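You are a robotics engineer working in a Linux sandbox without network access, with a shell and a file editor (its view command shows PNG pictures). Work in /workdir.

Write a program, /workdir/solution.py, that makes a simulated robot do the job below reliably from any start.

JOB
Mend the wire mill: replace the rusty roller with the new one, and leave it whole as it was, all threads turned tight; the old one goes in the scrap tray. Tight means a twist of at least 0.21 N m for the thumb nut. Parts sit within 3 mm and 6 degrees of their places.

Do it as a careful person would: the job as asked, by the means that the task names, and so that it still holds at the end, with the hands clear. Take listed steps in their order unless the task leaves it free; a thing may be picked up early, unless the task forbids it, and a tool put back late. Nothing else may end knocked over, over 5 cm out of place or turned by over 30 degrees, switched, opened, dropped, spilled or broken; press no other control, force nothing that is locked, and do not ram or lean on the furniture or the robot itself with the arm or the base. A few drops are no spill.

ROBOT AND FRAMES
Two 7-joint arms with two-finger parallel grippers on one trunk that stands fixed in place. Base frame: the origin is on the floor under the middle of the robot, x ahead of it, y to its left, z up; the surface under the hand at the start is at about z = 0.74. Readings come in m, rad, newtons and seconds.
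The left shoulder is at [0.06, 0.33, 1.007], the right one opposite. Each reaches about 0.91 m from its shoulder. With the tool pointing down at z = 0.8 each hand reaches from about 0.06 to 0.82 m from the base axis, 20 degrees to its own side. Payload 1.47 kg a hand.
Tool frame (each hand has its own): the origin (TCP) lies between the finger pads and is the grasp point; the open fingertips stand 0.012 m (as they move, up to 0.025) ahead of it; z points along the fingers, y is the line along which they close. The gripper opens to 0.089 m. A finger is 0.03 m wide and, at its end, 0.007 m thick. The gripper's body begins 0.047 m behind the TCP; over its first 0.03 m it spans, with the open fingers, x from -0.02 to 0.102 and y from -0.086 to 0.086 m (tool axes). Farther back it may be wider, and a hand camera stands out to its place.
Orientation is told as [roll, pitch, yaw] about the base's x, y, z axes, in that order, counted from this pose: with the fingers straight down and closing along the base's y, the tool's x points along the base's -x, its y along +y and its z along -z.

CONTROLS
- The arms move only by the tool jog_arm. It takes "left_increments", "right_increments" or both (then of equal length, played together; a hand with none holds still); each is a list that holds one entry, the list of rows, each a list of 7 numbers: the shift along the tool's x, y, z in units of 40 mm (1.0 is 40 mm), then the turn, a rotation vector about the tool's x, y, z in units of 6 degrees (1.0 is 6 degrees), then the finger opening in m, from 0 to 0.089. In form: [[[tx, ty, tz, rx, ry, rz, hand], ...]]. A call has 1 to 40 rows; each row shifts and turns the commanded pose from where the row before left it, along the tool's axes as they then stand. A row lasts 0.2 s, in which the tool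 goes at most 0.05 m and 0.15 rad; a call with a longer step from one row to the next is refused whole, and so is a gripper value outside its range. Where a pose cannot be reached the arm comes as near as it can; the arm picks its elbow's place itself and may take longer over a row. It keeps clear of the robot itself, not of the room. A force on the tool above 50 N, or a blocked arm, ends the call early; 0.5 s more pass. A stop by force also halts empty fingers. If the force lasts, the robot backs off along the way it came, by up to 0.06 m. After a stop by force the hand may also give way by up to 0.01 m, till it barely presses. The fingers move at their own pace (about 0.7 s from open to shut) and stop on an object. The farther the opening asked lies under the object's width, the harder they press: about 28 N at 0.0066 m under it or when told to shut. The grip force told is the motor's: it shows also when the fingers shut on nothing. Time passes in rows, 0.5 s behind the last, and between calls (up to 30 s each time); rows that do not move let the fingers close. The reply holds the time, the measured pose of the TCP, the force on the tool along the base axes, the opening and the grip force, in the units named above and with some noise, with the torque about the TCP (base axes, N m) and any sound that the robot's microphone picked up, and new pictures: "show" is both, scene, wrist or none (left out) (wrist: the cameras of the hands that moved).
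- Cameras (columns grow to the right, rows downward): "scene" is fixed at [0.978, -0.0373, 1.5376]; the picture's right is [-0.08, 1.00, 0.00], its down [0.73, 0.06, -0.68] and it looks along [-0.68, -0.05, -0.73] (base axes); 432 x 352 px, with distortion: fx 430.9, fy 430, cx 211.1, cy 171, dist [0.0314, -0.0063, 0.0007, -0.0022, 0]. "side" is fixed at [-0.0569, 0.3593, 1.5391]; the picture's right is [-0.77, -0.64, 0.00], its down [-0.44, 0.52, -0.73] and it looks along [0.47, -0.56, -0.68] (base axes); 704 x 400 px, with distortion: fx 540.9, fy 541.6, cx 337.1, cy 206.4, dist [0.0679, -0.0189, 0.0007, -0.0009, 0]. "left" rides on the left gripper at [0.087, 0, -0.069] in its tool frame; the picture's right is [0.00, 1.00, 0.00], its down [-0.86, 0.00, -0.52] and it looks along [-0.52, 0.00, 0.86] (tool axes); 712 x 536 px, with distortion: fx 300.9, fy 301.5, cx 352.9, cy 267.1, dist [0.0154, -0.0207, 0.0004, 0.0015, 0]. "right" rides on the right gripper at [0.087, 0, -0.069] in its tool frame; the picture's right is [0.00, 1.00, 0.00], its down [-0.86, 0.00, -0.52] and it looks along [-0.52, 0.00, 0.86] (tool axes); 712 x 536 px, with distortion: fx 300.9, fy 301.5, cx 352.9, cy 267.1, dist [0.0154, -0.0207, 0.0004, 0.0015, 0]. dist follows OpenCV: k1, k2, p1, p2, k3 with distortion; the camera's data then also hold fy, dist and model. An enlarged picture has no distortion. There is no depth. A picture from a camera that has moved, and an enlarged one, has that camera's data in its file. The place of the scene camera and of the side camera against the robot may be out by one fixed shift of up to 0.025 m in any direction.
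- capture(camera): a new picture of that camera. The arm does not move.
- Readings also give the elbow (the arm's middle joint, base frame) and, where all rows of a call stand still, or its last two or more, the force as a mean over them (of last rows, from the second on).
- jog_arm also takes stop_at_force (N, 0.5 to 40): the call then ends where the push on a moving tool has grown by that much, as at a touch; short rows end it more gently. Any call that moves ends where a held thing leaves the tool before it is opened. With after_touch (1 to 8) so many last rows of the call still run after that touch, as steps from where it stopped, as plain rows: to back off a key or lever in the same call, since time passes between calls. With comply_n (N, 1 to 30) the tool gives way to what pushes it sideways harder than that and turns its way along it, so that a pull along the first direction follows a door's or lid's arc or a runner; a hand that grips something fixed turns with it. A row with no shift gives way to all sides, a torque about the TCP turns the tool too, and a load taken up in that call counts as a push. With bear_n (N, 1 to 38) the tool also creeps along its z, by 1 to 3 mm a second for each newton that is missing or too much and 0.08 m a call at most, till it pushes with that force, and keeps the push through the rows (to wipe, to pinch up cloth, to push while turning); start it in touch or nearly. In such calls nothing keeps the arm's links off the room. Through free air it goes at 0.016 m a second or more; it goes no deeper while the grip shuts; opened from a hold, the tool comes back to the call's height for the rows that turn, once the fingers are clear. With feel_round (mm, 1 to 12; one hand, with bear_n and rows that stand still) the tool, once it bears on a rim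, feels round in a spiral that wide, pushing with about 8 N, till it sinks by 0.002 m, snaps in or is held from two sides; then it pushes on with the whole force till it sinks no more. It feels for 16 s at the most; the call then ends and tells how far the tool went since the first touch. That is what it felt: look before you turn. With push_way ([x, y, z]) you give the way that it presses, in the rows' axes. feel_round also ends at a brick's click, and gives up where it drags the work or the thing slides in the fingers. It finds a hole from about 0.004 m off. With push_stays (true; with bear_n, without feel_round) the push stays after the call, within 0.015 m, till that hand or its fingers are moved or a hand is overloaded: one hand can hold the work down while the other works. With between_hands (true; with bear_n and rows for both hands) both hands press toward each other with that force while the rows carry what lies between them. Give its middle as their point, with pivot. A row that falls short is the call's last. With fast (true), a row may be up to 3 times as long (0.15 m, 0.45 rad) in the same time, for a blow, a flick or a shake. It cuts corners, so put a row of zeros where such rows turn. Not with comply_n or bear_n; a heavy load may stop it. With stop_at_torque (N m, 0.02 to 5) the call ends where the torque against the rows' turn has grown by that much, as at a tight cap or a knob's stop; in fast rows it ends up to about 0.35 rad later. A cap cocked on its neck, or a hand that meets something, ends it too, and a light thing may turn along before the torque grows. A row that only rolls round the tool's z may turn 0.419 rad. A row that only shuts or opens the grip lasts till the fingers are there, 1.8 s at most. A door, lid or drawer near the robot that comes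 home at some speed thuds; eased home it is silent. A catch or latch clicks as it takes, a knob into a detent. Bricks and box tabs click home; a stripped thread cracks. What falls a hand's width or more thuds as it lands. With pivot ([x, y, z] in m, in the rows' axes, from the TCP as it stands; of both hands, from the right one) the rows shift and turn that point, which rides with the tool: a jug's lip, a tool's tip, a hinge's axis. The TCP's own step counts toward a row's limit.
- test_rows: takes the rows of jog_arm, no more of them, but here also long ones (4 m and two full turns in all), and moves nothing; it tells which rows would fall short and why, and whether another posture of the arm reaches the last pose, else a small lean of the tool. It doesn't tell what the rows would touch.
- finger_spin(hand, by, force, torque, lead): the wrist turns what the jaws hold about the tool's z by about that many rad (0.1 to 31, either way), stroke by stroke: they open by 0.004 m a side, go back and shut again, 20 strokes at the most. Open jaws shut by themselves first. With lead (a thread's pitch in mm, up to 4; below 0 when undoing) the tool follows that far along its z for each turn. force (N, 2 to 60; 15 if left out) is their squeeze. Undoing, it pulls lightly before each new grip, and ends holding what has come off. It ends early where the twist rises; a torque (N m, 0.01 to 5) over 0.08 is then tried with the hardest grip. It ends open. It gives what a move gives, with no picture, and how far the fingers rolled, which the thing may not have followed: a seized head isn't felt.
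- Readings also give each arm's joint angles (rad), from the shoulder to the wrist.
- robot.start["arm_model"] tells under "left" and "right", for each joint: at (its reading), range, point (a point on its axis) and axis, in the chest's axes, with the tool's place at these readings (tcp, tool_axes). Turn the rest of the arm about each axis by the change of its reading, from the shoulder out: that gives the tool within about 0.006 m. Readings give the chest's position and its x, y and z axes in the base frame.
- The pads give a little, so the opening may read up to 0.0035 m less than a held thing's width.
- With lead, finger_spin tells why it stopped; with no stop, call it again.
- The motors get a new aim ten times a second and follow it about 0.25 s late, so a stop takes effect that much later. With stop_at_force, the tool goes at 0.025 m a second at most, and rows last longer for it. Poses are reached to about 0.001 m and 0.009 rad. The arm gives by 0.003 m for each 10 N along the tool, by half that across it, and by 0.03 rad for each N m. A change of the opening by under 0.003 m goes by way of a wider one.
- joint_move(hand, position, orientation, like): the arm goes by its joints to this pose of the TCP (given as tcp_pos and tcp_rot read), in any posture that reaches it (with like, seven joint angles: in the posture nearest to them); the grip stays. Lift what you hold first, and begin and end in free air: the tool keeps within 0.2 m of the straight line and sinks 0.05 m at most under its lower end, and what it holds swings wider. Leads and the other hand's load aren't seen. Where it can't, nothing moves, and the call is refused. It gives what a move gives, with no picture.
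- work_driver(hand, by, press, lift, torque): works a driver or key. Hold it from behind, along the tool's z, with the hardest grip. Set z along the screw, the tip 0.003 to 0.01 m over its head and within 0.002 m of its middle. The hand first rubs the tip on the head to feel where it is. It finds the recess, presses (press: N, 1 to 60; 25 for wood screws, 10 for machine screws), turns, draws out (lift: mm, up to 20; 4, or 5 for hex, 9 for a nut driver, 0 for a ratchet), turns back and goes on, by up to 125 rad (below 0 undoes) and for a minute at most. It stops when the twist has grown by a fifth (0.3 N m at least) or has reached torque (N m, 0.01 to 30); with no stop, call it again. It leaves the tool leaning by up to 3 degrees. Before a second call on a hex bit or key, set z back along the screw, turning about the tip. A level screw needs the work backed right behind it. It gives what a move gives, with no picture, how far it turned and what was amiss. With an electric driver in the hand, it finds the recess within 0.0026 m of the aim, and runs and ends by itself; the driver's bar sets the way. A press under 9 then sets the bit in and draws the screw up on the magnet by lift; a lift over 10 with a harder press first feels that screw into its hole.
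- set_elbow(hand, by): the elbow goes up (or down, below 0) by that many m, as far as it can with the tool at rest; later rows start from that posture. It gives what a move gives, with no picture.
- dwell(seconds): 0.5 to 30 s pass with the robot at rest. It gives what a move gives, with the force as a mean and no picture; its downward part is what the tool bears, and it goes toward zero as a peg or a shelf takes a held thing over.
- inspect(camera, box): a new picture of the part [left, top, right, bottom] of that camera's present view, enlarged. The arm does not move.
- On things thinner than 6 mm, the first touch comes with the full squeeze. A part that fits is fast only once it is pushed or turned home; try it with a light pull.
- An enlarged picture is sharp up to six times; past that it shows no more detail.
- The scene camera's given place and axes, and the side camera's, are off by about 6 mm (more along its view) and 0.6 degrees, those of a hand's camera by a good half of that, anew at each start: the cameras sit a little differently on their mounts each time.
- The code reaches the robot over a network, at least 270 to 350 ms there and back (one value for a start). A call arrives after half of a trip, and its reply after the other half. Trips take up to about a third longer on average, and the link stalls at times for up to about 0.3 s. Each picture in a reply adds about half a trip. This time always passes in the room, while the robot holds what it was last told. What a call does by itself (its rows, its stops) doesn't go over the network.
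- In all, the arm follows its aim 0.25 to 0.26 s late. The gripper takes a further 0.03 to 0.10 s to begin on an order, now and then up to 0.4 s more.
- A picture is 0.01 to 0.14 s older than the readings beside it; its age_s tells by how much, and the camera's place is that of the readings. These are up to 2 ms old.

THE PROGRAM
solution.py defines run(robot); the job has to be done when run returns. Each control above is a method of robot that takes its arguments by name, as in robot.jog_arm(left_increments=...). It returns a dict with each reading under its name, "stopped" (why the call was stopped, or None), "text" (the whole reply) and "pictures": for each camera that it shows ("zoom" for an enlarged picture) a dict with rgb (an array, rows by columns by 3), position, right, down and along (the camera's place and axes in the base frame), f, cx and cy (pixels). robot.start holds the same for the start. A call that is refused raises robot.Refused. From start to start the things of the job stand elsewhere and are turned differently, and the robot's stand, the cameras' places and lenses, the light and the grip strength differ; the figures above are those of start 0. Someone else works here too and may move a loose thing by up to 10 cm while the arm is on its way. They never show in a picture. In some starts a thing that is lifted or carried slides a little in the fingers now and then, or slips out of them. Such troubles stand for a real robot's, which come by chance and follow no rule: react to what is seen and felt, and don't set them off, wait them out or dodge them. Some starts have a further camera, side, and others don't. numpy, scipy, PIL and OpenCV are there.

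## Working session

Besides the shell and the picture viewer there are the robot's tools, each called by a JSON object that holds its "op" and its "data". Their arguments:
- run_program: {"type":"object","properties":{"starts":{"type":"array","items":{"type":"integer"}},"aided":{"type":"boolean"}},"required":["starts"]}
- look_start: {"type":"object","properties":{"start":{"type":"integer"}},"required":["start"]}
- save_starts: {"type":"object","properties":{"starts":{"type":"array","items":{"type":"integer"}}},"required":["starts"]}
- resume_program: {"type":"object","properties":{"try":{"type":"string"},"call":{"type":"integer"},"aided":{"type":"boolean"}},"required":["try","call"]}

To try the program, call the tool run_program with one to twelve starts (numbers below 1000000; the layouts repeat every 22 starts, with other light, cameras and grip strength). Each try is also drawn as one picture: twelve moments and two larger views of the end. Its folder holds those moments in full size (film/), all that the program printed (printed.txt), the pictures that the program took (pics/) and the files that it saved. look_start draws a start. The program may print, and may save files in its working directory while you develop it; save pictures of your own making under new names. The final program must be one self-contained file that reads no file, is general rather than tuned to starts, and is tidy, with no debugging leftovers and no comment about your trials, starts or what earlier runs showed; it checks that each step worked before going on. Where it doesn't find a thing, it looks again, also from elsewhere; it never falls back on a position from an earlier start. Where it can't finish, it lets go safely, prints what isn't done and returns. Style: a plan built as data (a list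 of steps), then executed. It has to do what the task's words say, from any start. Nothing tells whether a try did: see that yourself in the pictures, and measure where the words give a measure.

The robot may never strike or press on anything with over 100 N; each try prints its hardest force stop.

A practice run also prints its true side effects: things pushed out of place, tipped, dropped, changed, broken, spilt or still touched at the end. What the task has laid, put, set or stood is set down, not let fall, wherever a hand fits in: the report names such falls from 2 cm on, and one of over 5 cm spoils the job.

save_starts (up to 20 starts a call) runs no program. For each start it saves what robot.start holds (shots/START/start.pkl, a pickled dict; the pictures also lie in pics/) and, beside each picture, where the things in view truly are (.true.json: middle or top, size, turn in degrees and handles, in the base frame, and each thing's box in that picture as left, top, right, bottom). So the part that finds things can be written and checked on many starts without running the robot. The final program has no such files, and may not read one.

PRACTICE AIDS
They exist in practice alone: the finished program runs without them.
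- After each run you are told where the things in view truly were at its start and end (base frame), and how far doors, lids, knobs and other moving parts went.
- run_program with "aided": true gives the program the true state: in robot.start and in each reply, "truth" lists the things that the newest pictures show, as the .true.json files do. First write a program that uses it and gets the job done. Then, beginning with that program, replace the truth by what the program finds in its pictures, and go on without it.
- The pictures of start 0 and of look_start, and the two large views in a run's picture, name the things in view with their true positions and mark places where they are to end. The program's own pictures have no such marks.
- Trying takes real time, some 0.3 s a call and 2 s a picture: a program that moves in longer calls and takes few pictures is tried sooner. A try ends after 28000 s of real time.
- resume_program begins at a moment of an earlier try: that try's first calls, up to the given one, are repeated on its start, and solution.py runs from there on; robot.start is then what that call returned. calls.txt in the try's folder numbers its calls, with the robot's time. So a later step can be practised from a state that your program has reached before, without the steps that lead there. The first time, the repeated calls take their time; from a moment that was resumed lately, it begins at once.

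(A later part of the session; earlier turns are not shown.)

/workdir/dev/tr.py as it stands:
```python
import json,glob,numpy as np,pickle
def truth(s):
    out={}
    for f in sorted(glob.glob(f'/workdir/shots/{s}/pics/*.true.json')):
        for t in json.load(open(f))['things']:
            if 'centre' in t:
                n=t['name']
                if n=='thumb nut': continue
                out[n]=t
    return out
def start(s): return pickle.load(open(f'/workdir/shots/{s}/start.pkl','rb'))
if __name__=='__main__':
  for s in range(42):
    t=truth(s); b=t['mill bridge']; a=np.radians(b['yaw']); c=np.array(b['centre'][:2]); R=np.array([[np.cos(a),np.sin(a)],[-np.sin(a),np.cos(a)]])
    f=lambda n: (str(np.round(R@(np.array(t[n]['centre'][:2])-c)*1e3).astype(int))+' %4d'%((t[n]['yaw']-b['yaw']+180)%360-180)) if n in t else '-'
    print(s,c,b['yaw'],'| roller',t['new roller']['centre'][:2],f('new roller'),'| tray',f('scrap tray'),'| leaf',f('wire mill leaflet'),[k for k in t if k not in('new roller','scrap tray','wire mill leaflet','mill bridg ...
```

```bash
cd /workdir && cat src/d_bench.py
```

```text
# ------------------------------------------------------------------ what is where

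SURVEY_HEIGHT = 1.05                    # the fingers clear the leaflet up here
SURE, FOUND = 0.75, 0.62                # scores of a sighting
THREAD_LENGTH = 8 * MM                  # a nut rises so far till it is off its stud


class Bench:
    """The things on the table, how to find them, and how to move the hands among them."""

    def __init__(self, robot):
        self.arms = [Arm(robot, "left"), Arm(robot, "right")]
        self.fitter = self.busy = None  # the arm that works on the mill; the arm now in use
        self.views = [arm.first_view for arm in self.arms]
        self.things = {thing.name: thing for thing in (
            Thing("mill", MILL), Thing("scrap tray", TRAY), Thing("leaflet", LEAFLET),
            Thing("new roller", roller("grey"), (0, 0, 75.2)),
            Thing("rusty roller", roller("rust"), (0, 0, 75.2)),
            Thing("grooved roller", roller("dark"), (0, 0, 105.6)),
            Thing("bridge", BRIDGE, (0, 0, 130.5)),
            Thing("crank-side nut", NUT, (STUD_X, 0, 147.5)),
            Thing("other nut", NUT, (-STUD_X, 0, 147.5)))}
        self.mill, self.tray, self.leaflet, new_roller, *self.parts = self.things.values()
        for part in self.parts:
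            part.mounted = True
        self.parts.append(new_roller)
        self.terrains = {}
        self.mistaken = []              # where a fallen part seemed to be, but was not

    def mounted(self):
        return [part for part in self.parts if part.mounted]

    def seat(self, part):
        return self.mill.pose @ part.seat

    def solids(self, thing):
        """The solids to fit: the mill's include the parts that are in it."""
        parts = self.mounted() if thing is self.mill else []
        return thing.shape.solids + [solid.shifted(part.seat[:3, 3])
                                     for part in parts for solid in part.shape.solids]

    def standing(self, but=None):
        """The things whose place is known, other than those in a hand."""
        left_out = [but, *(arm.load for arm in self.arms), *(self.mounted() * (but is self.mill))]
        return [t for t in self.things.values() if t.pose is not None and t not in left_out]

    def blockers(self, thing):
        """What may hide a thing from a camera."""
        held = [(arm.tool @ arm.hold, arm.load.shape.solids)
                for arm in self.arms if arm.load not in (None, thing)]
        return held + [(other.pose, other.shape.solids) for other in self.standing(thing)]

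    def terrain(self, but=None):
        things = self.standing(but)
        key = b"".join(thing.pose.tobytes() for thing in things)
        if key not in self.terrains:
            self.terrains = dict([*self.terrains.items()][-2:] + [(key, Terrain(things))])
        return self.terrains[key]

    # -- seeing

    def look(self, arm):
        view = arm.look()
        note_view(self, arm, view)  #DEV
        return view

    def sight(self, thing, view, guess, leeway):
        """Fits a thing near a guessed pose, and scores it by its edges and colours."""
        blockers = self.blockers(thing)
        edges, found = view.fit(self.solids(thing), guess, leeway, blockers)
        if found is None:
            return UNSEEN
        colours = view.likeness(thing.shape, found, blockers)
        note("  sight", thing.name, "edges %.2f colours %.2f" % (edges, colours), untwist(inv(guess) @ found) / np.repeat([MM, DEG], 3))  #DEV
        return Sighting((edges + 0.25 * colours) * ramp(colours, 0.1, 0.35), found)

    def polish(self, thing, view, guess):
        """The best of several fits about a pose, for either way round."""
        if thing.fell_at is not None:
            return self.polish_fallen(thing, view, guess)
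        turns = [0] if thing.shape is NUT else [0, 4, -4, 180, 184, 176]
        return best([self.sight(thing, view, spun(guess, turn * DEG), spread(5, 5, 1, yaw=3))
                     for turn in turns])

    def polish_fallen(self, part, view, guess):
        """The best of several fits about a pose, for any way up and on whatever is under it."""
        shape, terrain = part.shape, self.terrain(part)
        level = apply(guess, shape.skin)[:, 2].min()
        level = min(np.unique(terrain.heights(apply(guess, shape.skin), 6 * MM)),
                    key=lambda height: abs(height - level))
        fits = []
        for roll in shape.rolls:
            on_rim = shape is NUT and roll == np.pi / 2
            for turn in range(0, 360, 45 if on_rim else 360 if shape in (NUT, BRIDGE) else 180):
                lie = shape.resting(pose(guess[:3, 3], heading(guess) + turn * DEG) @ tilt(roll), level)
                play = 10 * (abs(roll) == 80 * DEG), 0, 25 if on_rim else 4 * (shape is not NUT)
                fits.append(self.sight(part, view, lie, level_spread(lie, 7, 7, 1, *play)))
        flat = free = best(fits)
        for start in [guess] + [fit.pose for fit in sorted(fits, key=lambda fit: -fit.score)[:2]]:
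            for scale in (1, 0.4):
                if start is not None:
                    leeway = spread(8, 8, 8, 18, 18, 6 * (shape is not NUT)) * scale
                    found = self.sight(part, view, start, leeway)
                    free, start = best([free, found]), found.pose
        note("  fallen", part.name, "flat %.2f free %.2f" % (flat.score, free.score), np.round([f.score for f in fits], 2), *[describe(f.pose) for f in (flat, free)])  #DEV
        return free if free.score > flat.score + 0.05 else flat

    def guesses(self, thing, view, centre, radius):
        """Poses that are worth a closer look."""
        blockers = self.blockers(thing)
        found = view.sweep(thing.shape, centre, radius, blockers, 5)
        if thing.fell_at is not None:
            for level in (0.014, 0.06, 0.12):
                found += view.sweep(thing.shape, self.mill.pose[:2, 3], 0.11, blockers, 2,
                                    TABLE_HEIGHT + level)
            found += [raised(self.seat(thing), height) for height in np.arange(0, 0.06, 0.01)]
        taken = [part.pose for part in self.standing(thing) if part.seat is not None] + self.mistaken
        return [guess for guess in found
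                if all(norm(guess[:3, 3] - place[:3, 3]) > 0.014 for place in taken)]

    def search(self, thing, views, centre, radius):
        """The best sighting of a thing within a radius, in the first view to be sure of it."""
        found, fallen = UNSEEN, thing.fell_at is not None
        for view in views:
            guesses = self.guesses(thing, view, centre, radius)
            fits = [self.sight(thing, view, guess, spread(9, 9, 1 + 4 * fallen, yaw=6))
                    for guess in guesses]
            for rough in sorted(fits, key=lambda fit: -fit.score)[:3 if fallen else 1]:
                if rough.score > (0.2 if fallen else FOUND - 0.15):
                    found = best([found, self.polish(thing, view, rough.pose)] + [rough] * (not fallen))
            if found.score > SURE:
                break
        note("search", thing.name, "%.2f" % found.score, describe(found.pose))  #DEV
        return found

    def lookouts(self, centre, arms):
        """Yields views of a place from above it, then from all around it."""
        offsets = np.r_[np.zeros((1, 3)), ring(0.2, 0, 4)][:, :2]
        for offset, arm in product(offsets, arms):
            for wind in (80 * DEG, 280 * DEG):
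                self.travel(arm, arm.lookout(centre + offset, SURVEY_HEIGHT, wind))
                yield self.look(arm)

    def find(self, thing, views, centre, radius):
        """Finds a thing in these views, or else goes and looks for it from elsewhere."""
        thing.pose, found = None, self.search(thing, views, centre, radius)
        carrying = [arm for arm in self.arms if arm.load]
        nearest = sorted(self.arms, key=lambda arm: norm(arm.shoulder[:2] - centre))
        for count, view in enumerate(self.lookouts(centre, carrying or nearest) if found.score < FOUND else ()):
            found = best([found, self.search(thing, [view], centre, max(radius, 0.35))])
            if found.score > (FOUND if count else SURE):
                break
        if found.score < FOUND:
            raise Trouble(f"the {thing.name} is not to be seen")
        self.believe(thing, found.pose)

    def believe(self, thing, place):
        """Notes where a thing was seen. A fallen part may have dropped back into its seat."""
        if thing.fell_at is None:
            thing.pose = thing.shape.lying(place)
            return
        thing.pose, seat = place, self.seat(thing)
        height = place[2, 3] - seat[2, 3]
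        if (apart(place, seat) < 3 * MM and lean(place) < 6 * DEG
                and abs(height) < 3 * MM + THREAD_LENGTH * (thing.shape is NUT)):
            thing.pose, thing.mounted, thing.height, thing.fell_at = seat, True, height, None

    def follow_up(self, thing, view):
        """Brings the pose of a loose thing up to date. Tells whether it is still where it was."""
        before = thing.pose
        found = self.polish(thing, view, before)
        if found.score > FOUND:
            self.believe(thing, found.pose)
        else:
            self.mistaken += [before] * (thing.fell_at is not None)
            self.find(thing, [view], before[:2, 3], 0.14)
        if thing.mounted:
            return False
        thing.pose = min((thing.pose @ turn for turn in symmetries(thing)),
                         key=lambda same: norm(untwist(inv(before) @ same)[3:]))
        change = untwist(inv(before) @ thing.pose)
        slight = 0.2 if thing.fell_at is None else 0.1
        return norm(change[:3]) < 0.06 * slight and norm(change[3:]) < slight + 0.1 * (thing.shape is NUT)

    def calibrate(self, views):
        """Fits the mill's pose and the mounts of the hand cameras to all the views at once."""
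        solids = self.solids(self.mill)
        fits = [(view, view.fit(solids, self.mill.pose, spread(14, 14, 6, 1, 1, 3), []))
                for view in views]
        note("calibrate", [round(fit.score, 2) for _, fit in fits])  #DEV
        seen = [(view, inv(view.camera) @ fit.pose) for view, fit in fits if fit.score > 0.42]
        if sum(view.mount is self.fitter.mount for view, _ in seen) < 3:
            raise Trouble("the mill is not clear in enough views")
        leeway = np.r_[spread(50, 50, yaw=10), np.tile(spread(4, 4, 4, 0.5, 0.5, 0.5), 2)]
        for reach in (0, 0, 3, 2, 2, 2):
            rates, offsets, weights = [], [], []
            for view, alone in seen:
                outline = view.outline(solids, self.mill.pose, [])
                if reach:
                    found, weight = view.nearest_edges(outline, reach)
                else:
                    found = outline.by_pose @ untwist(inv(self.mill.pose) @ view.camera @ alone)
                    weight = np.ones(len(found))
                rates.append(np.hstack([outline.by_pose] + [
                    outline.by_mount * (view.mount is arm.mount) for arm in self.arms]))
                offsets.append(found)
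                weights.append(weight)
            moved = np.concatenate([np.zeros(6)] + [arm.mount for arm in self.arms])
            step = solve(*map(np.concatenate, (rates, offsets, weights)), moved, leeway)
            self.mill.pose = self.mill.pose @ twist(step[:6])
            for arm, change in zip(self.arms, step[6:].reshape(2, 6)):
                arm.mount += change
        note("mill", untwist(self.mill.pose), [round(w.mean(), 2) for w in weights], *[arm.mount / np.repeat([MM, DEG], 3) for arm in self.arms])  #DEV
        for part in self.mounted():
            part.pose = self.seat(part)

    def find_leaflet(self, views):
        """The leaflet is only an obstacle, so its colours place it well enough."""
        self.leaflet.pose = None
        blockers = self.blockers(self.leaflet)
        guesses = [guess for view in views
                   for guess in view.sweep(LEAFLET, self.mill.pose[:2, 3], 0.45, blockers, 2)]
        scores = [sorted(view.likeness(LEAFLET, guess, blockers) for view in views)[-3:]
                  for guess in guesses]
        scores = np.mean(scores, axis=1)
        note("leaflet", [(round(s, 2), untwist(inv(self.mill.pose) @ g)[[0, 1, 5]].round(3).tolist()) for s, g in sorted(zip(scores, guesses), key=lambda x: -x[0])[:6]])  #DEV
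        if scores.max() > 0.55:
            self.leaflet.pose = guesses[scores.argmax()]

    @cached_property
    def roughness(self):
        """A function that tells how little places on the table look like bare wood."""
        corner, cell, count = self.mill.pose[:2, 3] - 0.4, 5 * MM, 160
        points = np.c_[corner + grid(range(count), range(count)) * cell,
                       np.full(count ** 2, TABLE_HEIGHT)]
        rough = np.ones((count, count))
        for view in self.views:
            pixels, shown = view.project(points, [(self.mill.pose, MILL.solids)])
            energy = cv2.GaussianBlur(view.slopes[..., 0] + view.slopes[..., 2], (0, 0), 2.5)
            odd = np.max([ramp(np.sqrt(energy), 0.012, 0.025)]
                         + [view.colours[name] for name in ("blue", "red", "dark")], axis=0)
            seen = sample(odd, pixels.reshape(count, count, 2))
            rough = np.minimum(rough, np.where(shown.reshape(count, count), seen, 1))
        rough = cv2.dilate(rough, np.ones((5, 5)))
        note_map(rough)  #DEV
        return lambda places: sample(rough, ((places[None, :, :2] - corner) / cell)[..., ::-1])[0]

    # -- moving about

    def travel(self, arm, goal):
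        """Takes a hand to a pose by a low way that is clear, with the other arm out of it."""
        if self.busy not in (arm, None):
            self.travel(self.busy, self.busy.rest())
        self.busy = arm
        if arm.miss(goal) < 2 * MM:
            return
        self.square_up(arm)
        plans = [self.clear_way(arm, route, goal) for route in arm.routes(goal)]
        cost, lack, path = min(plans, key=lambda plan: plan[0])
        note("travel", arm.side, "lack %.4f rows %d top %.3f" % (lack, len(path), max(p[2, 3] for p in path)), np.round([p[0] for p in plans]), arm.polar(goal))  #DEV
        if lack > 4 * MM:
            raise Trouble(f"there is no clear way for the {arm.side} hand")
        arm.follow(path)
        self.square_up(arm)

    def clear_way(self, arm, route, goal):
        """Lifts a route over the things. Returns its cost, the room it lacks, and its poses."""
        terrain, skin = self.terrain(), arm.skin()
        heights = np.array([tool[2, 3] for tool in route])
        lifts = [0.015 - terrain.headroom(tool, skin, 0.022, TABLE_HEIGHT + 0.022) for tool in route]
        wanted = maximum_filter1d(heights + lifts, 3)
        wanted = np.maximum(wanted, heights[[0, -1]].min() if arm.load else heights)
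        path = [raised(tool, min(height - tool[2, 3], arm.headway(tool)))
                for tool, height in zip(route, wanted)]
        lack = max([0] + [4 * MM - terrain.headroom(tool, skin, 6 * MM)
                          for tool, height in zip(path, wanted) if tool[2, 3] < height - MM])
        cost = sum(1 + 10 * (tool[2, 3] - TABLE_HEIGHT) + 500 * (height - tool[2, 3])
                   for tool, height in zip(path, wanted))
        return cost + 1e5 * lack, lack, path + [goal]

    def square_up(self, arm):
        """Undoes the elbow's drift to one side, if the empty hand has room to sway."""
        if (abs(arm.joints[2]) > 0.5 and not arm.load and arm.tool[2, 2] < -0.99
                and self.terrain().headroom(arm.tool, arm.skin(), 0.02) > 0.018):
            arm.swing(arm.tool)


def symmetries(thing):
    """The turns that leave a thing as it was."""
    count = 12 if thing.shape is NUT else 2 if thing.shape in (BRIDGE, TRAY) else 1
    return [pose(yaw=k * TURN / count) for k in range(count)]
```

```bash
cd /workdir && sed -n 1,300p src/e_job.py
```

```text
# ------------------------------------------------------------------ taking and leaving parts

FINGER_TIP = 24.6 * MM                  # ahead of the tool, when the fingers grip a part
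GRIP_HEIGHT = 16.5 * MM                 # of the tool over a part's origin
HOVER = 0.075
LEVEL = 8 * DEG                         # a part that leans less is the right way up
WORK_AREA = np.array([0.32, 0.245])     # along and across the mill, from its middle
SLANTS = [tilt(*angles * DEG) for angles in grid((0, -15, 15, -30, 30), (0, -20, 20, 40))]

# The slants of the hand as it takes a part and as it leaves it again, turned over.
NUT_TUMBLES = [(tilt(pitch=55 * DEG), tilt(pitch=-32 * DEG))]
ROLLER_TUMBLES = [(tilt(-side * 20 * DEG), tilt(side * 45 * DEG)) for side in (-1, 1)]

# A way to take a part: the grip is the tool's pose in the part's frame.
Way = namedtuple("Way", "cost arm grip opening tumbled")


class Handling(Bench):
    """Picking parts up wherever they lie, and putting them down on the table."""

    def grips(self, part, place, arms, slants):
        """Yields the ways to put the fingers on both sides of a part, with the hand at a slant."""
        terrain, nut = self.terrain(part), part.shape is NUT
        if nut:
            turns, shifts = np.arange(90, 450, 30 if abs(place[2, 2]) > 0.85 else 180), [0]
        else:
            turns, shifts = [0, 180], [0] if part.mounted else [0, -12, 12, -20, 20]
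        spare = FINGER_TIP - GRIP_HEIGHT - (0.5 if nut else 3) * MM
        for arm, turn, shift, slant in product(arms, turns, shifts, slants):
            middle = pose(apply(place, (shift * MM, 0, 0)), heading(place) + turn * DEG)
            tool = middle @ slant @ pose((0, 0, GRIP_HEIGHT)) @ DOWN
            strain = arm.strain(tool)
            if strain > 1:
                continue
            for crowding, (margin, opening) in enumerate(
                    [(12, OPEN), (7, OPEN), (6, AJAR), (2, AJAR), (2, 0.037)]):
                lift = max(0, *(MM - terrain.headroom(tool @ pose((0, 0, -back)), hand_skin(opening),
                                                      margin * MM) for back in (0, 0.02, 0.05)))
                if lift * slant[2, 2] < spare:
                    cost = (strain + 0.06 * abs(shift) + 0.5 * crowding + 100 * lift
                            + 3 * lean(slant) + (arm is not self.busy))
                    yield Way(cost, arm, inv(place) @ raised(tool, lift), opening, None)
                    break

    def direct_ways(self, part, place, goals, arms):
        """The ways to take a part that is the right way up and bring it to one of the goals."""
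        found, terrain = [], self.terrain(part)
        for way in self.grips(part, place, arms, SLANTS[:1]):
            arm, costs = way.arm, [] if goals else [0]
            for tool in (goal @ way.grip for goal in goals):
                if arm.strain(tool) <= 1 and terrain.headroom(tool, hand_skin(AJAR), 4 * MM) > -MM:
                    turn = abs(arm.polar(tool)[3] - arm.polar(place @ way.grip)[3])
                    costs.append(arm.strain(tool) + 0.2 * turn)
            if costs:
                found.append(way._replace(cost=way.cost + min(costs)))
        return found

    def tumbles(self, part, place):
        """The ways to turn a part on the spot, so that it comes nearer to the right way up."""
        found, terrain = [], self.terrain(part)
        for before, after in NUT_TUMBLES if part.shape is NUT else ROLLER_TUMBLES:
            for way in self.grips(part, place, self.arms, [before]):
                yaw = heading(place @ way.grip @ DOWN)
                tumbled = pose(yaw=yaw) @ after @ inv(before) @ pose(yaw=-yaw) @ place
                tumbled[:3, 3] = place[:3, 3]
                tumbled = part.shape.resting(tumbled)
                tool = tumbled @ way.grip
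                strain = max(way.arm.strain(pose) for pose in (tool, place @ way.grip))
                if (lean(tumbled) < lean(place) - 50 * DEG and strain < 0.85
                        and terrain.headroom(tumbled, part.shape.skin, 0.02) > -MM
                        and terrain.headroom(tool, hand_skin(AJAR), 0.01) > -6 * MM):
                    found.append(way._replace(cost=way.cost + strain, tumbled=tumbled))
        return found

    def fetch(self, part, goals=(), arms=None):
        """Gets a part into a hand that can bring it to a goal.

        If need be, the part is first laid somewhere else, or turned the right way up.
        """
        def useful_ways(place):
            if lean(place) < LEVEL:
                return self.direct_ways(part, place, goals, arms or self.arms)
            return self.tumbles(part, place)

        for _ in range(14):
            takers = [self.fitter] if part.mounted else self.arms
            useful = [way for way in useful_ways(part.pose) if way.arm in takers]
            ways = useful or list(self.grips(part, part.pose, takers, SLANTS))
            if not ways:
                raise Trouble(f"no hand can get at the {part.name}")
            _, arm, grip, opening, tumbled = min(ways, key=lambda way: way.cost)
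            note("way", part.name, arm.side, bool(useful), len(ways), "cost %.2f" % _, untwist(grip @ DOWN) / np.repeat([MM, DEG], 3), opening, describe(tumbled))  #DEV
            was_mounted = part.mounted
            if not self.approach(arm, part, grip, opening):
                if part.mounted != was_mounted:
                    raise Trouble(f"the {part.name} is back in its seat")
                continue
            self.pick(arm, part, part.pose @ grip)
            if tumbled is not None:
                self.tumble(arm, tumbled)
            elif useful:
                return arm
            else:
                self.park(arm, useful_ways)
        raise Trouble(f"the {part.name} is not to be caught")

    def approach(self, arm, part, grip, opening):
        """Holds the open hand before a part. Tells whether it is seen where it was believed."""
        self.travel(arm, arm.behind(part.pose @ grip, 0.1 if part.mounted else HOVER))
        arm.grip(opening)
        if part.mounted:
            self.check_seat(part, self.look(arm))
            return True
        waiting = arm.tool
        return self.follow_up(part, self.look(arm)) and self.busy is arm and arm.miss(waiting) < 2 * MM

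    def pick(self, arm, part, tool):
        arm.settle(arm.behind(tool, min(norm(arm.tool[:3, 3] - tool[:3, 3]), HOVER)), 1.5 * MM)
        if arm.feel(tool, 5):
            arm.follow([arm.behind(arm.tool, 0.04)], 0.015)
            raise Trouble(f"the fingers met something on their way to the {part.name}")
        arm.settle(tool, 0.7 * MM)
        arm.grip(SHUT)
        if not arm.holds_something():
            raise Trouble(f"the fingers missed the {part.name}")
        arm.load, arm.hold = part, inv(arm.tool) @ part.pose
        arm.hold[1, 3] = 0
        part.mounted = False
        if not self.lift_out(arm):
            raise Trouble(f"the {part.name} is stuck")

    def depth(self, part, place):
        """How far a part must rise from a place till it is clear of all round it."""
        return 3 * MM - self.terrain(part).headroom(place, part.shape.skin, 4 * MM)

    def lift_out(self, arm):
        """Lifts the held part gently out of whatever it is in. Tells whether it came free."""
        start, depth = arm.tool, self.depth(arm.load, arm.tool @ arm.hold)
        for _ in range(3 * (depth > 5 * MM)):
            left = start[2, 3] + depth - arm.tool[2, 3]
            if not arm.feel(arm.above(arm.tool, left + 2 * MM), 16):
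                break
        return arm.tool[2, 3] > start[2, 3] + depth - 6 * MM

    def check_hold(self, arm):
        """Measures how the part lies in the hand. Returns the view, and whether it was clear."""
        view, part = self.look(arm), arm.load
        nut = part.shape is NUT
        close = spread(2, 2, 1.5, 2, 2) if nut else spread(3, 1, 2, 4, 3, 1.5)
        loose = spread(7, 7, 5, 12, 12) if nut else spread(12, 1, 8, 12, 14, 2)
        found = Sighting(0, arm.tool @ arm.hold)
        for leeway in (close, loose, close):
            sighting = self.sight(part, view, found.pose, leeway)
            if sighting.score > found.score + 0.02:
                found = sighting
        if found.score > FOUND:
            arm.hold = inv(arm.tool) @ found.pose
        note("hold", part.name, "%.2f" % found.score, untwist(arm.hold @ DOWN) / np.repeat([MM, DEG], 3))  #DEV
        return view, found.score > FOUND

    def lower(self, arm, goal):
        """Sets the held part down at a pose. Tells whether it met the surface there."""
        tool = goal @ inv(arm.hold)
        for height, step in ((10 * MM, 5 * MM), (-9 * MM, 2 * MM)):
            touched = arm.feel(raised(tool, height), 4, step)
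            if touched:
                break
        note("lowered", touched, describe(arm.tool @ arm.hold), "%.1f" % ((arm.tool[2, 3] - tool[2, 3]) / MM))  #DEV
        if touched and arm.tool[2, 3] - tool[2, 3] < 8 * MM:
            return True
        arm.follow([arm.above(arm.tool, 0.03)], 0.015)
        return False

    def let_go(self, arm):
        """Opens the fingers and draws the hand back."""
        if arm.load and not arm.load.mounted:
            arm.load.pose = arm.tool @ arm.hold
        if abs(arm.tool[2, 1]) > 0.2:
            arm.follow([raised(arm.tool, abs(arm.tool[2, 1]) * 4 * MM)])
        arm.load = arm.hold = None
        arm.grip(AJAR)
        arm.follow([arm.behind(arm.tool, height) for height in (0.01, 0.02, 0.03, HOVER)], 0.025)

    def tumble(self, arm, goal):
        """Turns the held part over just above the table, and sees how it has come to lie."""
        part, tool = arm.load, goal @ inv(arm.hold)
        arm.follow([raised(arm.tool, 0.025)] + [
            raised(part_pose, 0.025) @ inv(arm.hold) for part_pose in between(arm.tool @ arm.hold, goal, 0.02)])
        arm.settle(raised(tool, 0.02), 2 * MM)
        if not self.lower(arm, goal):
            raise Trouble(f"the {part.name} does not come down on the table")
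        self.let_go(arm)
        part.fell_at = part.pose[:2, 3]
        self.follow_up(part, self.look(arm))

    def free_spots(self, arm):
        """Yields poses on bare table where this hand can leave its part, the nearest first."""
        part, terrain, held = arm.load, self.terrain(), arm.tool @ arm.hold
        lie = part.shape.lying(held)
        lie = pose(-lie[:3, 3] * (1, 1, 0)) @ lie
        places = grid(*[np.arange(-limit, limit, 0.015) for limit in WORK_AREA], 0)
        centres = apply(self.mill.pose, places)
        other = next(other for other in self.arms if other is not arm)
        shared = norm(centres[:, :2] - other.shoulder[:2], axis=1) < 0.78
        outline = apply(lie, part.shape.skin[::len(part.shape.skin) // 30]) * (1, 1, 0)
        spots = []
        for turn in np.arange(-180, 180, 15) * DEG:
            points = (centres[:, None] + apply(pose(yaw=turn), outline)).reshape(-1, 3)
            edge = (np.abs(apply(inv(self.mill.pose), points)[:, :2]) - WORK_AREA).max(axis=1)
            edge, rough, *heights = [values.reshape(len(centres), -1) for values in (
                edge, self.roughness(points),
                *(terrain.heights(points, margin) for margin in (0.018, 0.03, 0.04)))]
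            crowding = (np.max(heights, axis=2) > TABLE_HEIGHT + MM).sum(axis=0)
            costs = (norm(centres[:, :2] - held[:2, 3], axis=1) + 0.04 * abs(turn) + 0.15 * shared
                     + 0.4 * rough.mean(axis=1) + 0.1 * crowding ** 2
                     + 2 * np.maximum(edge.max(axis=1) + 0.06, 0))
            spots += [(costs[k], *centres[k, :2], turn)
                      for k in np.flatnonzero((crowding < 3) & (edge.max(axis=1) < 0))]
        for _, x, y, turn in sorted(spots):
            spot = pose((x, y, 0), turn) @ lie
            tool = spot @ inv(arm.hold)
            if arm.strain(tool) < 0.88 and terrain.headroom(tool, hand_skin(OPEN), 0.012) > -7 * MM:
                yield spot

    def park(self, arm, suits=None):
        """Puts the held part down on a free spot, which also suits the caller."""
        part, tried = arm.load, []
        for _ in range(4):
            spot = next((spot for spot in self.free_spots(arm)
                         if all(apart(spot, other) > 0.06 for other in tried)
                         and (suits is None or suits(spot))), None)
            if spot is None:
                break
            note("spot", part.name, untwist(inv(self.mill.pose) @ spot))  #DEV
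            self.travel(arm, arm.above(spot @ inv(arm.hold), 0.04))
            self.check_hold(arm)
            arm.settle(arm.above(spot @ inv(arm.hold), 0.035), 3 * MM)
            if self.lower(arm, spot):
                self.let_go(arm)
                part.pose = part.shape.lying(part.pose)
                self.follow_up(part, self.look(arm))
                if lean(part.pose) < LEVEL:
                    part.fell_at = None
                return
            tried.append(spot)
        raise Trouble(f"there is no free spot for the {part.name}")

    def check_seat(self, part, view):
        """Makes sure by a view that a part sits in its seat; if not, it counts as fallen."""
        seat = self.seat(part)
        score, found = self.sight(part, view, seat, spread(3, 3, 3, 2, 2, 2))
        if score < 0.5 or norm(found[:3, 3] - seat[:3, 3]) > 3 * MM:
            self.lose(part, seat)
            raise Trouble(f"the {part.name} is not seen in its seat")

    @staticmethod
    def lose(part, place):
        part.pose, part.mounted, part.fell_at = None, False, place[:2, 3]

    def get_ready(self):
        """Puts down what a hand still holds, and looks for any part that has gone astray."""
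        arm, self.mistaken = self.busy, []
        if arm and arm.load:
            part, place = arm.load, arm.tool @ arm.hold
            if arm.holds_something() and self.lift_out(arm):
                self.park(arm)
            else:
                self.let_go(arm)
                self.lose(part, place)
        elif arm and arm.opening <= SHUT:
            self.let_go(arm)
        for part in self.parts:
            if part.pose is None and part.fell_at is not None:
                self.find(part, [], part.fell_at, 0.3)


# ------------------------------------------------------------------ the job's steps

SNUG, TIGHT = 0.15, (0.33, 0.3, 0.27)   # N m; the lower twists are for fingers that slip
NUDGES = np.r_[np.zeros((2, 3)), ring(1.2 * MM, 0, 6), ring(2.4 * MM, 0, 8)]


class Job(Handling):
    """The steps of the repair. Each starts from what is known, so it can be run again."""

    def survey(self):
        """Finds the mill, picks the arm that will work on it, then finds the other things."""
        mill = self.mill
        for arm in self.arms:
            arm.swing(arm.rest())
        self.find(mill, self.views, np.array([0.55, 0.0]), 0.6)
        for part in self.mounted():
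            part.pose = self.seat(part)
        studs = [self.seat(part) for part in self.parts if part.shape is NUT]
        self.fitter = min(self.arms, key=lambda arm: max(arm.polar(stud)[0] for stud in studs))
        arm, centre = self.fitter, mill.pose[:2, 3]
        for wind in np.array([60, 140, 220, 300]) * DEG:
            self.travel(arm, arm.lookout(centre, SURVEY_HEIGHT, wind))
```

```bash
cd /workdir && sed -n 300,600p src/e_job.py; cat dev/hooks.py dev/fake.py
```

```text
            self.travel(arm, arm.lookout(centre, SURVEY_HEIGHT, wind))
            self.views.insert(0, self.look(arm))
        mill.pose = max((mill.pose, spun(mill.pose, np.pi)), key=lambda guess: sum(
            self.sight(mill, view, guess, spread(12, 12, 5, yaw=3)).score for view in self.views[:4]))
        self.calibrate(self.views)
        self.find_leaflet(self.views)
        for thing in (self.tray, self.things["new roller"]):
            self.find(thing, self.views, centre, 0.4)

    # -- out of the mill and into it

    def take_out(self, name):
        """Lifts a part out of the mill and lays it on the table."""
        part = self.things[name]
        if part.mounted or part.fell_at is not None:
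            self.park(self.fetch(part))

    def scrap(self, name):
        """Lays a part in the scrap tray."""
        part = self.things[name]

        def places():
            return [raised(self.tray.pose, 4 * MM + part.shape.rest) @ turn
                    for turn in symmetries(self.tray)]

        arm = self.fetch(part, places())
        for _ in range(4):
            place = min(places(), key=lambda place: arm.strain(place @ inv(arm.hold)))
            if arm.strain(place @ inv(arm.hold)) > 1.05:
                raise Trouble("the scrap tray is out of this hand's reach")
            self.travel(arm, arm.above(place @ inv(arm.hold), 0.05))
            view, _ = self.check_hold(arm)
            if not self.follow_up(self.tray, view):
                continue
            place = min(places(), key=lambda other: abs(heading(inv(place) @ other)))
            self.travel(arm, arm.above(place @ inv(arm.hold), 0.04))
            if self.lower(arm, place):
                self.let_go(arm)
                part.fell_at = None
                return self.check_scrapped(part, self.look(arm))
        raise Trouble(f"the {name} does not go into the scrap tray")

    def check_scrapped(self, part, view):
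        found = self.sight(part, view, part.pose, spread(8, 8, 3, 5, 3, 6))
        tray = self.sight(self.tray, view, self.tray.pose, spread(6, 6, 1, yaw=4))
        if min(found.score, tray.score) < 0.5:
            self.lose(part, part.pose)
            raise Trouble(f"the {part.name} is not seen in the scrap tray")

    def line_up(self, arm, nudge):
        """Holds a part just over its seat, off by a nudge. Returns the tool's pose at the seat."""
        part = arm.load
        _, seen = self.check_hold(arm)
        if not seen or lean(arm.hold @ DOWN) > 12 * DEG:
            raise Trouble(f"the {part.name} does not lie well in the hand")
        seat = self.seat(part) @ pose(nudge)
        if part.shape is NUT:
            seat = pose(seat[:3, 3], heading(arm.tool @ arm.hold))
        tool, depth = seat @ inv(arm.hold), self.depth(part, self.seat(part))
        arm.settle(arm.above(tool, depth + 4 * MM), 0.9 * MM)
        arm.settle(arm.above(tool, depth))
        return tool

    def slide_in(self, arm, tool):
        """Lowers the hand till something holds it. Tells whether the part is in its seat then."""
        entered = arm.tool[2, 3] - 9 * MM
        for _ in range(8):
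            before = arm.tool[2, 3]
            force, aim = (5, entered - 2 * MM) if before > entered else (12, tool[2, 3] - 4 * MM)
            arm.feel(raised(arm.tool, aim - before), force, 2.5 * MM)
            if arm.tool[2, 3] < tool[2, 3] + 1.5 * MM or arm.tool[2, 3] > before - 0.7 * MM:
                break
        note("put in", untwist(inv(tool) @ arm.tool) / np.repeat([MM, DEG], 3))  #DEV
        return arm.tool[2, 3] < tool[2, 3] + 2.5 * MM

    def put_in(self, name):
        """Lowers a roller or the bridge into its seat."""
        part = self.things[name]
        if part.mounted:
            return self.look_at_seat(part)
        seats = [self.seat(part) @ turn for turn in symmetries(part)]
        arm = self.fetch(part, seats, [self.fitter])
        if arm.strain(seats[0] @ inv(arm.hold)) > arm.strain(seats[-1] @ inv(arm.hold)):
            arm.hold = arm.hold @ pose(yaw=np.pi)
        self.travel(arm, arm.above(seats[0] @ inv(arm.hold), self.depth(part, seats[0]) + 0.012))
        for nudge in NUDGES:
            if self.slide_in(arm, self.line_up(arm, nudge)):
                part.mounted, part.pose, part.fell_at = True, seats[0], None
                self.let_go(arm)
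                return self.look_at_seat(part)
            if not self.lift_out(arm):
                break
        raise Trouble(f"the {name} does not go into its seat")

    def look_at_seat(self, part):
        arm, wind = self.fitter, np.clip(self.fitter.polar(self.fitter.tool)[3], 1, TURN - 1)
        self.travel(arm, arm.lookout(part.pose[:2, 3], max(part.pose[2, 3] + 0.09, 0.93), wind))
        self.check_seat(part, self.look(arm))

    # -- threads

    def on_nut(self, nut):
        """The tool's pose, at its present yaw, for a nut on its stud."""
        height = GRIP_HEIGHT + np.clip(nut.height, 0, THREAD_LENGTH)
        return pose(self.seat(nut)[:3, 3] + [0, 0, height], heading(self.fitter.tool @ DOWN)) @ DOWN

    def over_stud(self, nut, way, height):
        """The tool's pose over a nut's seat, wound back for a turn this way."""
        place = self.fitter.polar(raised(self.seat(nut), GRIP_HEIGHT))[:3]
        return self.fitter.above(self.fitter.unpolar(*place, np.pi + way * 110 * DEG), height)

    def go_to_nut(self, nut, way):
        """Brings the open fingers round a nut on its stud."""
        arm = self.fitter
        self.travel(arm, self.over_stud(nut, way, 0.045))
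        arm.grip(OPEN)
        arm.settle(self.over_stud(nut, way, 0.025), 1.2 * MM)
        if arm.feel(self.on_nut(nut), 5):
            raise Trouble(f"the fingers met something on their way to the {nut.name}")

    def regrip(self, nut, way, room):
        """Takes a fresh grip on a nut, with room to turn it so far this way."""
        arm = self.fitter
        arm.roll(-way * min(arm.roll_room(-way), max(room - arm.roll_room(way), 0)), AJAR)
        arm.settle(self.on_nut(nut), 0.9 * MM)
        arm.grip(SHUT)
        if not arm.holds_something():
            self.lose(nut, nut.pose)
            raise Trouble(f"the fingers missed the {nut.name}")

    def stroke(self, nut, way, longest=TURN, **stop):
        """Turns a nut as far as the wrist goes. Tells whether a stop ended the turn."""
        arm = self.fitter
        self.regrip(nut, way, longest)
        angle = way * min(arm.roll_room(way), longest)
        # A nut that comes off must not be pressed back, or it catches in its thread again.
        advance = angle / TURN * THREAD_PITCH - (way < 0) * 0.5 * MM
        turned, stopped = arm.roll(angle, SHUT, advance, **stop)
        nut.height -= turned / TURN * THREAD_PITCH
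        note("stroke", nut.name, "turned %.2f height %.2f" % (turned, nut.height / MM), stopped)  #DEV
        return stopped

    def comes_off(self):
        """Pulls lightly at the nut in the hand."""
        arm = self.fitter
        start = arm.tool
        stopped = arm.follow([raised(start, 5.5 * MM)], 2 * MM, stop_at_force=5)
        return not stopped and arm.tool[2, 3] > start[2, 3] + 3 * MM

    def unscrew(self, name):
        """Turns a nut off its stud and lays it on the table."""
        nut, arm = self.things[name], self.fitter
        if not nut.mounted:
            return self.take_out(name)
        self.go_to_nut(nut, -1)
        for _ in range(16):
            if nut.height > THREAD_LENGTH + 1.5 * MM:
                self.stroke(nut, 1, 2.5)
                nut.height = THREAD_LENGTH - 2 * MM
            self.stroke(nut, -1)
            hold = inv(arm.tool) @ raised(self.seat(nut), min(nut.height, THREAD_LENGTH))
            if nut.height > THREAD_LENGTH - 2.5 * MM and self.comes_off():
                nut.mounted, arm.load, arm.hold = False, nut, hold
                return self.park(arm)
        raise Trouble(f"the {name} does not come off")

    def start_thread(self, nut):
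        """Sets a nut on its stud and turns it till the thread holds it."""
        arm = self.fetch(nut, [self.seat(nut) @ turn for turn in symmetries(nut)], [self.fitter])
        for nudge in NUDGES:
            self.travel(arm, self.over_stud(nut, 1, 0.028))
            tool = self.line_up(arm, nudge)
            if not arm.feel(raised(tool, THREAD_LENGTH - 5 * MM), 3, 1.5 * MM):
                continue
            note("on stud", untwist(inv(tool) @ arm.tool) / np.repeat([MM, DEG], 3))  #DEV
            axis, angles = pose((arm.tool @ arm.hold)[:3, 3]), np.arange(1, 27) * 0.13
            arm.follow([axis @ pose((0, 0, -angle / TURN * THREAD_PITCH), -angle) @ inv(axis)
                        @ arm.tool for angle in angles])
            if not self.comes_off():
                nut.mounted, nut.pose, nut.fell_at = True, self.seat(nut), None
                nut.height = THREAD_LENGTH - angles[-1] / TURN * THREAD_PITCH
                arm.load = arm.hold = None
                return
        raise Trouble(f"the {nut.name} does not take to its thread")

    def screw_on(self, name):
        """Runs a nut down its stud till it bears on the bridge."""
        nut = self.things[name]
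        if nut.mounted:
            self.go_to_nut(nut, 1)
        else:
            self.start_thread(nut)
        for _ in range(12):
            if self.stroke(nut, 1, stop_at_torque=SNUG) and nut.height < 1.5 * MM:
                break
        nut.height = 0
        self.let_go(self.fitter)
        self.look_at_seat(nut)

    def tighten(self, name):
        """Turns a nut that is down, bit by bit, till it bears well over the twist asked for."""
        nut, arm = self.things[name], self.fitter
        if not nut.mounted or nut.height > 1.5 * MM:
            self.screw_on(name)
        self.go_to_nut(nut, 1)
        for wanted in TIGHT:
            self.regrip(nut, 1, 2.5)
            twists = [0.0]
            while len(twists) < 22 and np.mean(twists[-2:]) < wanted:
                arm.roll(0.16 if twists[-1] < wanted - 0.12 else 0.07, SHUT, rate=0.08)
                twists.append(arm.torque)
            note("twists", twists)  #DEV
            if np.mean(twists[-2:]) >= wanted:
                self.let_go(arm)
                self.look_at_seat(nut)
                return print(f"The {name} bears {np.mean(twists[-2:]):.2f} N m.")
        raise Trouble(f"the {name} does not get tight")

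    def withdraw(self):
        """Leaves both hands empty and clear of everything."""
        arm = self.busy or self.arms[0]
        if arm.load and arm.holds_something():
            arm.feel(raised(arm.tool, TABLE_HEIGHT - arm.tool[2, 3]), 5)
        if arm.opening <= SHUT:
            self.let_go(arm)
        self.travel(arm, arm.rest())


# ------------------------------------------------------------------ the plan

PLAN = [
    ("find the mill, the scrap tray and the new roller", Job.survey, ()),
    ("unscrew the crank-side nut", Job.unscrew, ("crank-side nut",)),
    ("unscrew the other nut", Job.unscrew, ("other nut",)),
    ("lift off the bridge", Job.take_out, ("bridge",)),
    ("take out the grooved roller", Job.take_out, ("grooved roller",)),
    ("lay the rusty roller in the scrap tray", Job.scrap, ("rusty roller",)),
    ("put in the new roller", Job.put_in, ("new roller",)),
    ("put back the grooved roller", Job.put_in, ("grooved roller",)),
    ("put back the bridge", Job.put_in, ("bridge",)),
    ("screw on the crank-side nut", Job.screw_on, ("crank-side nut",)),
    ("screw on the other nut", Job.screw_on, ("other nut",)),
    ("tighten the other nut", Job.tighten, ("other nut",)),
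    ("tighten the crank-side nut", Job.tighten, ("crank-side nut",)),
]
ATTEMPTS = 8


def attempt(robot, what, *actions):
    """Runs actions and tells whether they worked; if they did not, prints why."""
    note("=====", what)  #DEV
    try:
        for action in actions:
            action()
        return True
    except (Trouble, robot.Refused) as trouble:
        print(f"Could not {what}: {trouble}.")
        note("TROUBLE", what, trouble)  #DEV
        return False


def run(robot):
    job = Job(robot)
    note_job(job)  #DEV
    for number, (what, step, arguments) in enumerate(PLAN):
        action = partial(step, job, *arguments)
        if not any(attempt(robot, what, job.get_ready, action) for _ in range(ATTEMPTS)):
            attempt(robot, "put down what is in the hand", job.get_ready)
            print("Not done:", "; ".join(what for what, _, _ in PLAN[number:]) + ".")
            break
    else:
        print("The mill is mended.")
    attempt(robot, "withdraw the hand", job.withdraw)


# ---- DEV
import pickle as _pk, time as _tm
np.set_printoptions(suppress=True, linewidth=200, precision=3)
_LOG = open("log.txt", "w"); _VIEWS = []; _T = [0.0, 0]; _LAST = {}; _JOB = []
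DROP = {"p": 0.0, "only": None, "max": 0, "n": 0}
def note(*a):
    print("%6.1f #%d" % tuple(_T), *a, file=_LOG, flush=True)
def note_job(job): _JOB[:] = [job]
def describe(P):
    if P is None: return "-"
    return "(%.4f %.4f %.4f y%.0f p%.0f r%.0f)" % (*P[:3, 3], heading(P) / DEG, -np.arcsin(np.clip(P[2, 0], -1, 1)) / DEG, roll_of(P) / DEG)
def _truth(reply):
    _LAST["now"] = reply.get("truth")
    for t in reply.get("truth") or []:
        if "centre" in t:
            v = (tuple(t["centre"]), t.get("yaw"), t.get("tilt"))
            if v not in _LAST.setdefault(t["name"], [])[-2:]:
                _LAST[t["name"]].append(v); note("      truth", t["name"], *v)
def note_reply(arm, reply, rows, stop):
    s = arm.side; _T[0] = reply["t"]
    extra = " | ".join(l for l in reply["text"].split("\n") if not l.startswith(("t:", "left_", "right_", "chest")) and "joints allow" not in l)
    note("    jog", s[0], len(rows), stop or "", reply[s + "_tcp_pos"], np.degrees(reply[s + "_tcp_rot"]).round(1), "F", reply[s + "_contact_force"], "Tz", reply[s + "_ft_torque"][2], "w", arm.width, reply[s + "_grasp_force"], "q", np.round(reply[s + "_joint angles"], 2), extra[:200])
def note_view(bench, arm, view):
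    _VIEWS.append(dict(call=_T[1], side=arm.side, tool=arm.tool, width=arm.width, mount=arm.mount.copy(), load=arm.load and arm.load.name, hold=arm.hold, truth=_LAST.get("now"),
                       reported=view.reported, things={n: (t.pose, t.mounted, t.fell_at) for n, t in bench.things.items()}))
    _pk.dump(_VIEWS, open("views.pkl", "wb")); note("view", arm.side, len(_VIEWS) - 1)
def note_map(rough):
    cv2.imwrite("rough_map.png", (rough * 255).astype(np.uint8))
class _Spy:
    def __init__(s, r):
        s._r = r; s.start = r.start; s.Refused = r.Refused
        s.rng = np.random.default_rng([int(abs(x) * 1e4) for x in r.start["left_tcp_pos"]] + [int(r.start["pictures"]["left"]["f"] * 100), DROP.get("seed", 0)])
    def drop(s, k):
        key = [n for n in k if n.endswith("increments")][0]; rows = k[key][0]
        arm = [a for a in _JOB[0].arms if key.startswith(a.side)][0]
        if not arm.load or DROP["n"] >= DROP["max"] or len(rows) < 4 or len(k) > 1 or (DROP["only"] and not any(o in arm.load.name for o in DROP["only"])): return None
        if arm.load.fell_at is not None or sum(norm(r[:3]) for r in rows) < 1: return None
        hit = np.flatnonzero(s.rng.random(len(rows)) < DROP["p"])
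        if not len(hit): return None
        i = min(hit[0], 33); DROP["n"] += 1
        rows = rows[:i] + [r[:6] + [0.045] for r in rows[i:i + 2]] + [[0] * 6 + [0.045]] + [[0] * 6 + [SHUT]] * 3
        o = s._r.jog_arm(**{key: [rows]}); note("DROPPED", arm.load.name, o[arm.side + "_tcp_pos"]); return o
    def __getattr__(s, n):
        f = getattr(s._r, n)
        def call(**k):
            o = (n == "jog_arm" and DROP["p"] and s.drop(k)) or f(**k); _T[1] += 1
            if n == "capture": _truth(o)
            return o
        return call
_run = run
def run(robot):
    t0 = _tm.process_time(); _truth(robot.start)
    _run(_Spy(robot)); print("sim time", _T[0], "calls", _T[1], "cpu", round(_tm.process_time() - t0))
"""kinematic stand-in for the robot: tests the planning logic on all layouts without pictures"""
import os,sys,json,pickle,time
D=os.environ.get('FK','/tmp/fk'); os.makedirs(D,exist_ok=True); os.chdir(D); sys.path.insert(0,'/workdir/dev')
exec(compile(open('/workdir/solution.py').read(),'solution.py','exec'))
from tr import truth,start
LEAF={0:(50,228,19),1:(-5,315,5),2:(110,189,-6),3:(95,255,-1),4:(5,265,-5),5:(110,272,-10),6:(69,164,-3),7:(0,189,5),8:(38,307,-12),9:(-26,334,-13),10:(97,313,10),11:(113,245,15),12:(-101,264,-17),13:(25,325,-10),14:(25,192,-5),15:(-19,257,0),16:(-53,273,-15),17:(9,280,8),18:(-38,236,5),19:(-21,217,-15),20:(-15,187,5),21:(80,250,20)}
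TRAYS={0:(-38,-129,-2),7:(-46,-101,178),19:(69,-112,-175)}
class Fake:
    class Refused(Exception): pass
    def __init__(s,n,rng=None):
        s.start=start(n); t=truth(n); b=t['mill bridge']; M=s.M=pose([*b['centre'][:2],.74],b['yaw']*DEG); r=t['new roller']
        f=lambda v:M@pose((v[0]*MM,v[1]*MM,0),v[2]*DEG)
        s.job=Job(s); s.true={'mill':M,'leaflet':f(LEAF[n%22]),'scrap tray':f(TRAYS.get(n%22,(225,-135,0))),'new roller':pose([*r['centre'][:2],.7552],r['yaw']*DEG)@pose([-.005,0,0])}
        for p in s.job.mounted(): s.true[p.name]=M@p.seat
        s.tool={a.side:a.tool.copy() for a in s.job.arms}; s.w={a.side:.0885 for a in s.job.arms}; s.held={}; s.t=0
        s.wind={a.side:a.polar(a.tool)[3]+TURN*round((np.pi-a.last_joint-a.polar(a.tool)[3])/TURN) for a in s.job.arms}
        s.on={'crank-side nut':0.,'other nut':0.}; s.gap=(1,''); s.maxwind=0; s.rng=rng; s.picks=0; s.high=0
    def reply(s,stopped=None):
        o={'t':s.t,'stopped':stopped,'text':''}
        for a in s.job.arms:
            h=a.side; T=s.tool[h]; o.update({h+'_tcp_pos':T[:3,3].round(4).tolist(),h+'_tcp_rot':Rotation.from_matrix((T@DOWN)[:3,:3]).as_euler('xyz').round(3).tolist(),h+'_gripper_width':s.w[h],
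              h+'_joint angles':[0]*6+[(np.pi-s.wind[h])*a.roll_sign],h+'_contact_force':0,h+'_ft_torque':[0,0,.4],h+'_grasp_force':0,h+'_elbow':[0,0,0]})
        return o
    def capture(s,camera):
        a=[a for a in s.job.arms if a.side==camera][0]; C=s.tool[camera]@inv(a.camera_to_tool); p=dict(s.start['pictures'][camera]); s.t+=.5
        p.update(position=C[:3,3],right=C[:3,0],down=C[:3,1],along=C[:3,2]); return {'pictures':{camera:p}}
    def joint_move(s,hand,position,orientation,like):
        a=[a for a in s.job.arms if a.side==hand][0]; T=np.eye(4); T[:3,:3]=Rotation.from_euler('xyz',orientation).as_matrix(); T[:3,3]=position; s.tool[hand]=T@DOWN; s.wind[hand]=a.polar(T@DOWN)[3]; s.t+=3; return s.reply()
    def jog_arm(s,left_increments=None,right_increments=None,stop_at_force=None,stop_at_torque=None):
        h='left' if left_increments else 'right'; rows=(left_increments or right_increments)[0]; a=[a for a in s.job.arms if a.side==h][0]; s.t+=.85
        assert 1<=len(rows)<=40
        for r in rows:
            d=np.array(r[:6])*np.repeat([.04,6*DEG],3); s.t+=max(.2,norm(d[:3])/.025 if stop_at_force else 0)
            assert norm(d[:3])<=.05 and norm(d[3:])<=(.419 if not d[[0,1,3,4]].any() else .15),d
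            if r[6]<.025 and s.w[h]>.035:
                s.w[h]=r[6]; s.t+=.3
                for p in s.job.parts:
                    if norm(apply(inv(s.tool[h]),s.true[p.name][:3,3])-[0,0,.0165])<.014: s.held[h]=(p.name,inv(s.tool[h])@s.true[p.name]); s.w[h]=.03; s.picks+=p.shape is not NUT
            elif r[6]>=.025: s.held.pop(h,None); s.w[h]=r[6]
            T=s.tool[h]@twist(d); c=a.polar(T)
            if a.headway(T)<-.002: print('   OUT OF REACH',h,c[:4]); return s.reply()
            if h in s.held:
                n,H=s.held[h]; p=s.job.things[n]; P=T@H; seat=s.M@p.seat
                if n in s.on:
                    if d[2]<-.001 and abs(d[5])<.01 and stop_at_force: return s.reply('asked')
                    s.on[n]-=d[5]/TURN*.00125; P=raised(seat,max(s.on[n],0))
                    if s.on[n]<-.0001 and stop_at_torque: s.true[n]=P; return s.reply('asked')
                    if s.on[n]>.0076: del s.on[n]
                else:
                    floor=seat[2,3]+.008*(p.shape is NUT) if apart(P,seat)<.003 else .74+p.shape.rest+.004*(apart(P,s.true['scrap tray'])<.03)
                    if p.shape is NUT and apart(P,seat)<.003 and P[2,3]<floor+.002 and d[5]>.1 and d[2]>0: s.on[n]=.0075
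                    elif P[2,3]<floor-.001 and d[2]>0:
                        if stop_at_force: return s.reply('asked')
                s.true[n]=P
            s.wind[h]+=wrap(c[3]-s.wind[h]); s.tool[h]=T
            if s.t>15: s.maxwind=max(s.maxwind,abs(s.wind[h]-np.pi))
            if not stop_at_force and norm(d[:2])>.003:
                ld=s.held.get(h); pts=np.concatenate([apply(P,s.job.things[n].shape.skin) for n,P in s.true.items() if not ld or n!=ld[0]])
                g=clearance(pts,T,s.w[h],ld and s.job.things[ld[0]],ld and ld[1]); s.gap=min(s.gap,(round(g,4),round(s.t)))
                if ld: s.high+=.2*(T[2,3]>.86)
        return s.reply()
def dist(solid,points):
    over=np.abs(points-solid.centre)-solid.half; return norm(np.maximum(over,0),axis=-1)+np.minimum(over.max(axis=-1),0)
def clearance(points,tool,opening,load=None,hold=None):
    local=apply(inv(tool),points); local=local[norm(local[:,:2],axis=1)<.17]
    gaps=[dist(solid,local) for solid in gripper(round(opening/MM))+[Solid((20,115),(-18,18),(-130,-58))]]
    if load: gaps+=[dist(solid,apply(inv(hold),local)) for solid in load.shape.solids]
    return np.min(gaps,initial=.05)
def sight(self,thing,view,guess,leeway):
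    T=min((F.true[thing.name]@S for S in symmetries(thing)),key=lambda T:abs(heading(inv(guess)@T))); e=untwist(inv(guess)@T)
    if thing.shape is NUT: T=pose(T[:3,3],heading(guess)); e[5]=0
    return Sighting(.9,T) if norm(e[:3])<.012 and abs(e[5])<.15 else Sighting(.1,guess)
def search(self,thing,views,centre,radius): T=F.true[thing.name]; return Sighting(.9,T) if norm(T[:2,3]-centre)<radius*1.2 else UNSEEN
def leaf(self,views): self.leaflet.pose=F.true['leaflet']
Bench.sight=sight; Bench.search=search; Bench.calibrate=lambda s,v:None; Bench.find_leaflet=leaf; Bench.roughness=staticmethod(lambda p:np.zeros(len(p)))
if __name__=='__main__':
  for n in eval(sys.argv[1]):
    F=Fake(n); J=Job; Job=lambda r:F.job; t0=time.time(); print(n,end=' '); _p=print; print=lambda *a,**k: None if 'bears' in str(a[0]) or 'mended' in str(a[0]) else _p(*a,**k)
    try: _run(F)
    finally: Job=J; print=_p
    print('    fitter',F.job.fitter.side,'sim %.0f'%F.t,'picks',F.picks,'high %.0f'%F.high,'gap',F.gap,'wind %.0f'%(F.maxwind/DEG),'cpu %.0f'%(time.time()-t0),flush=True)
```

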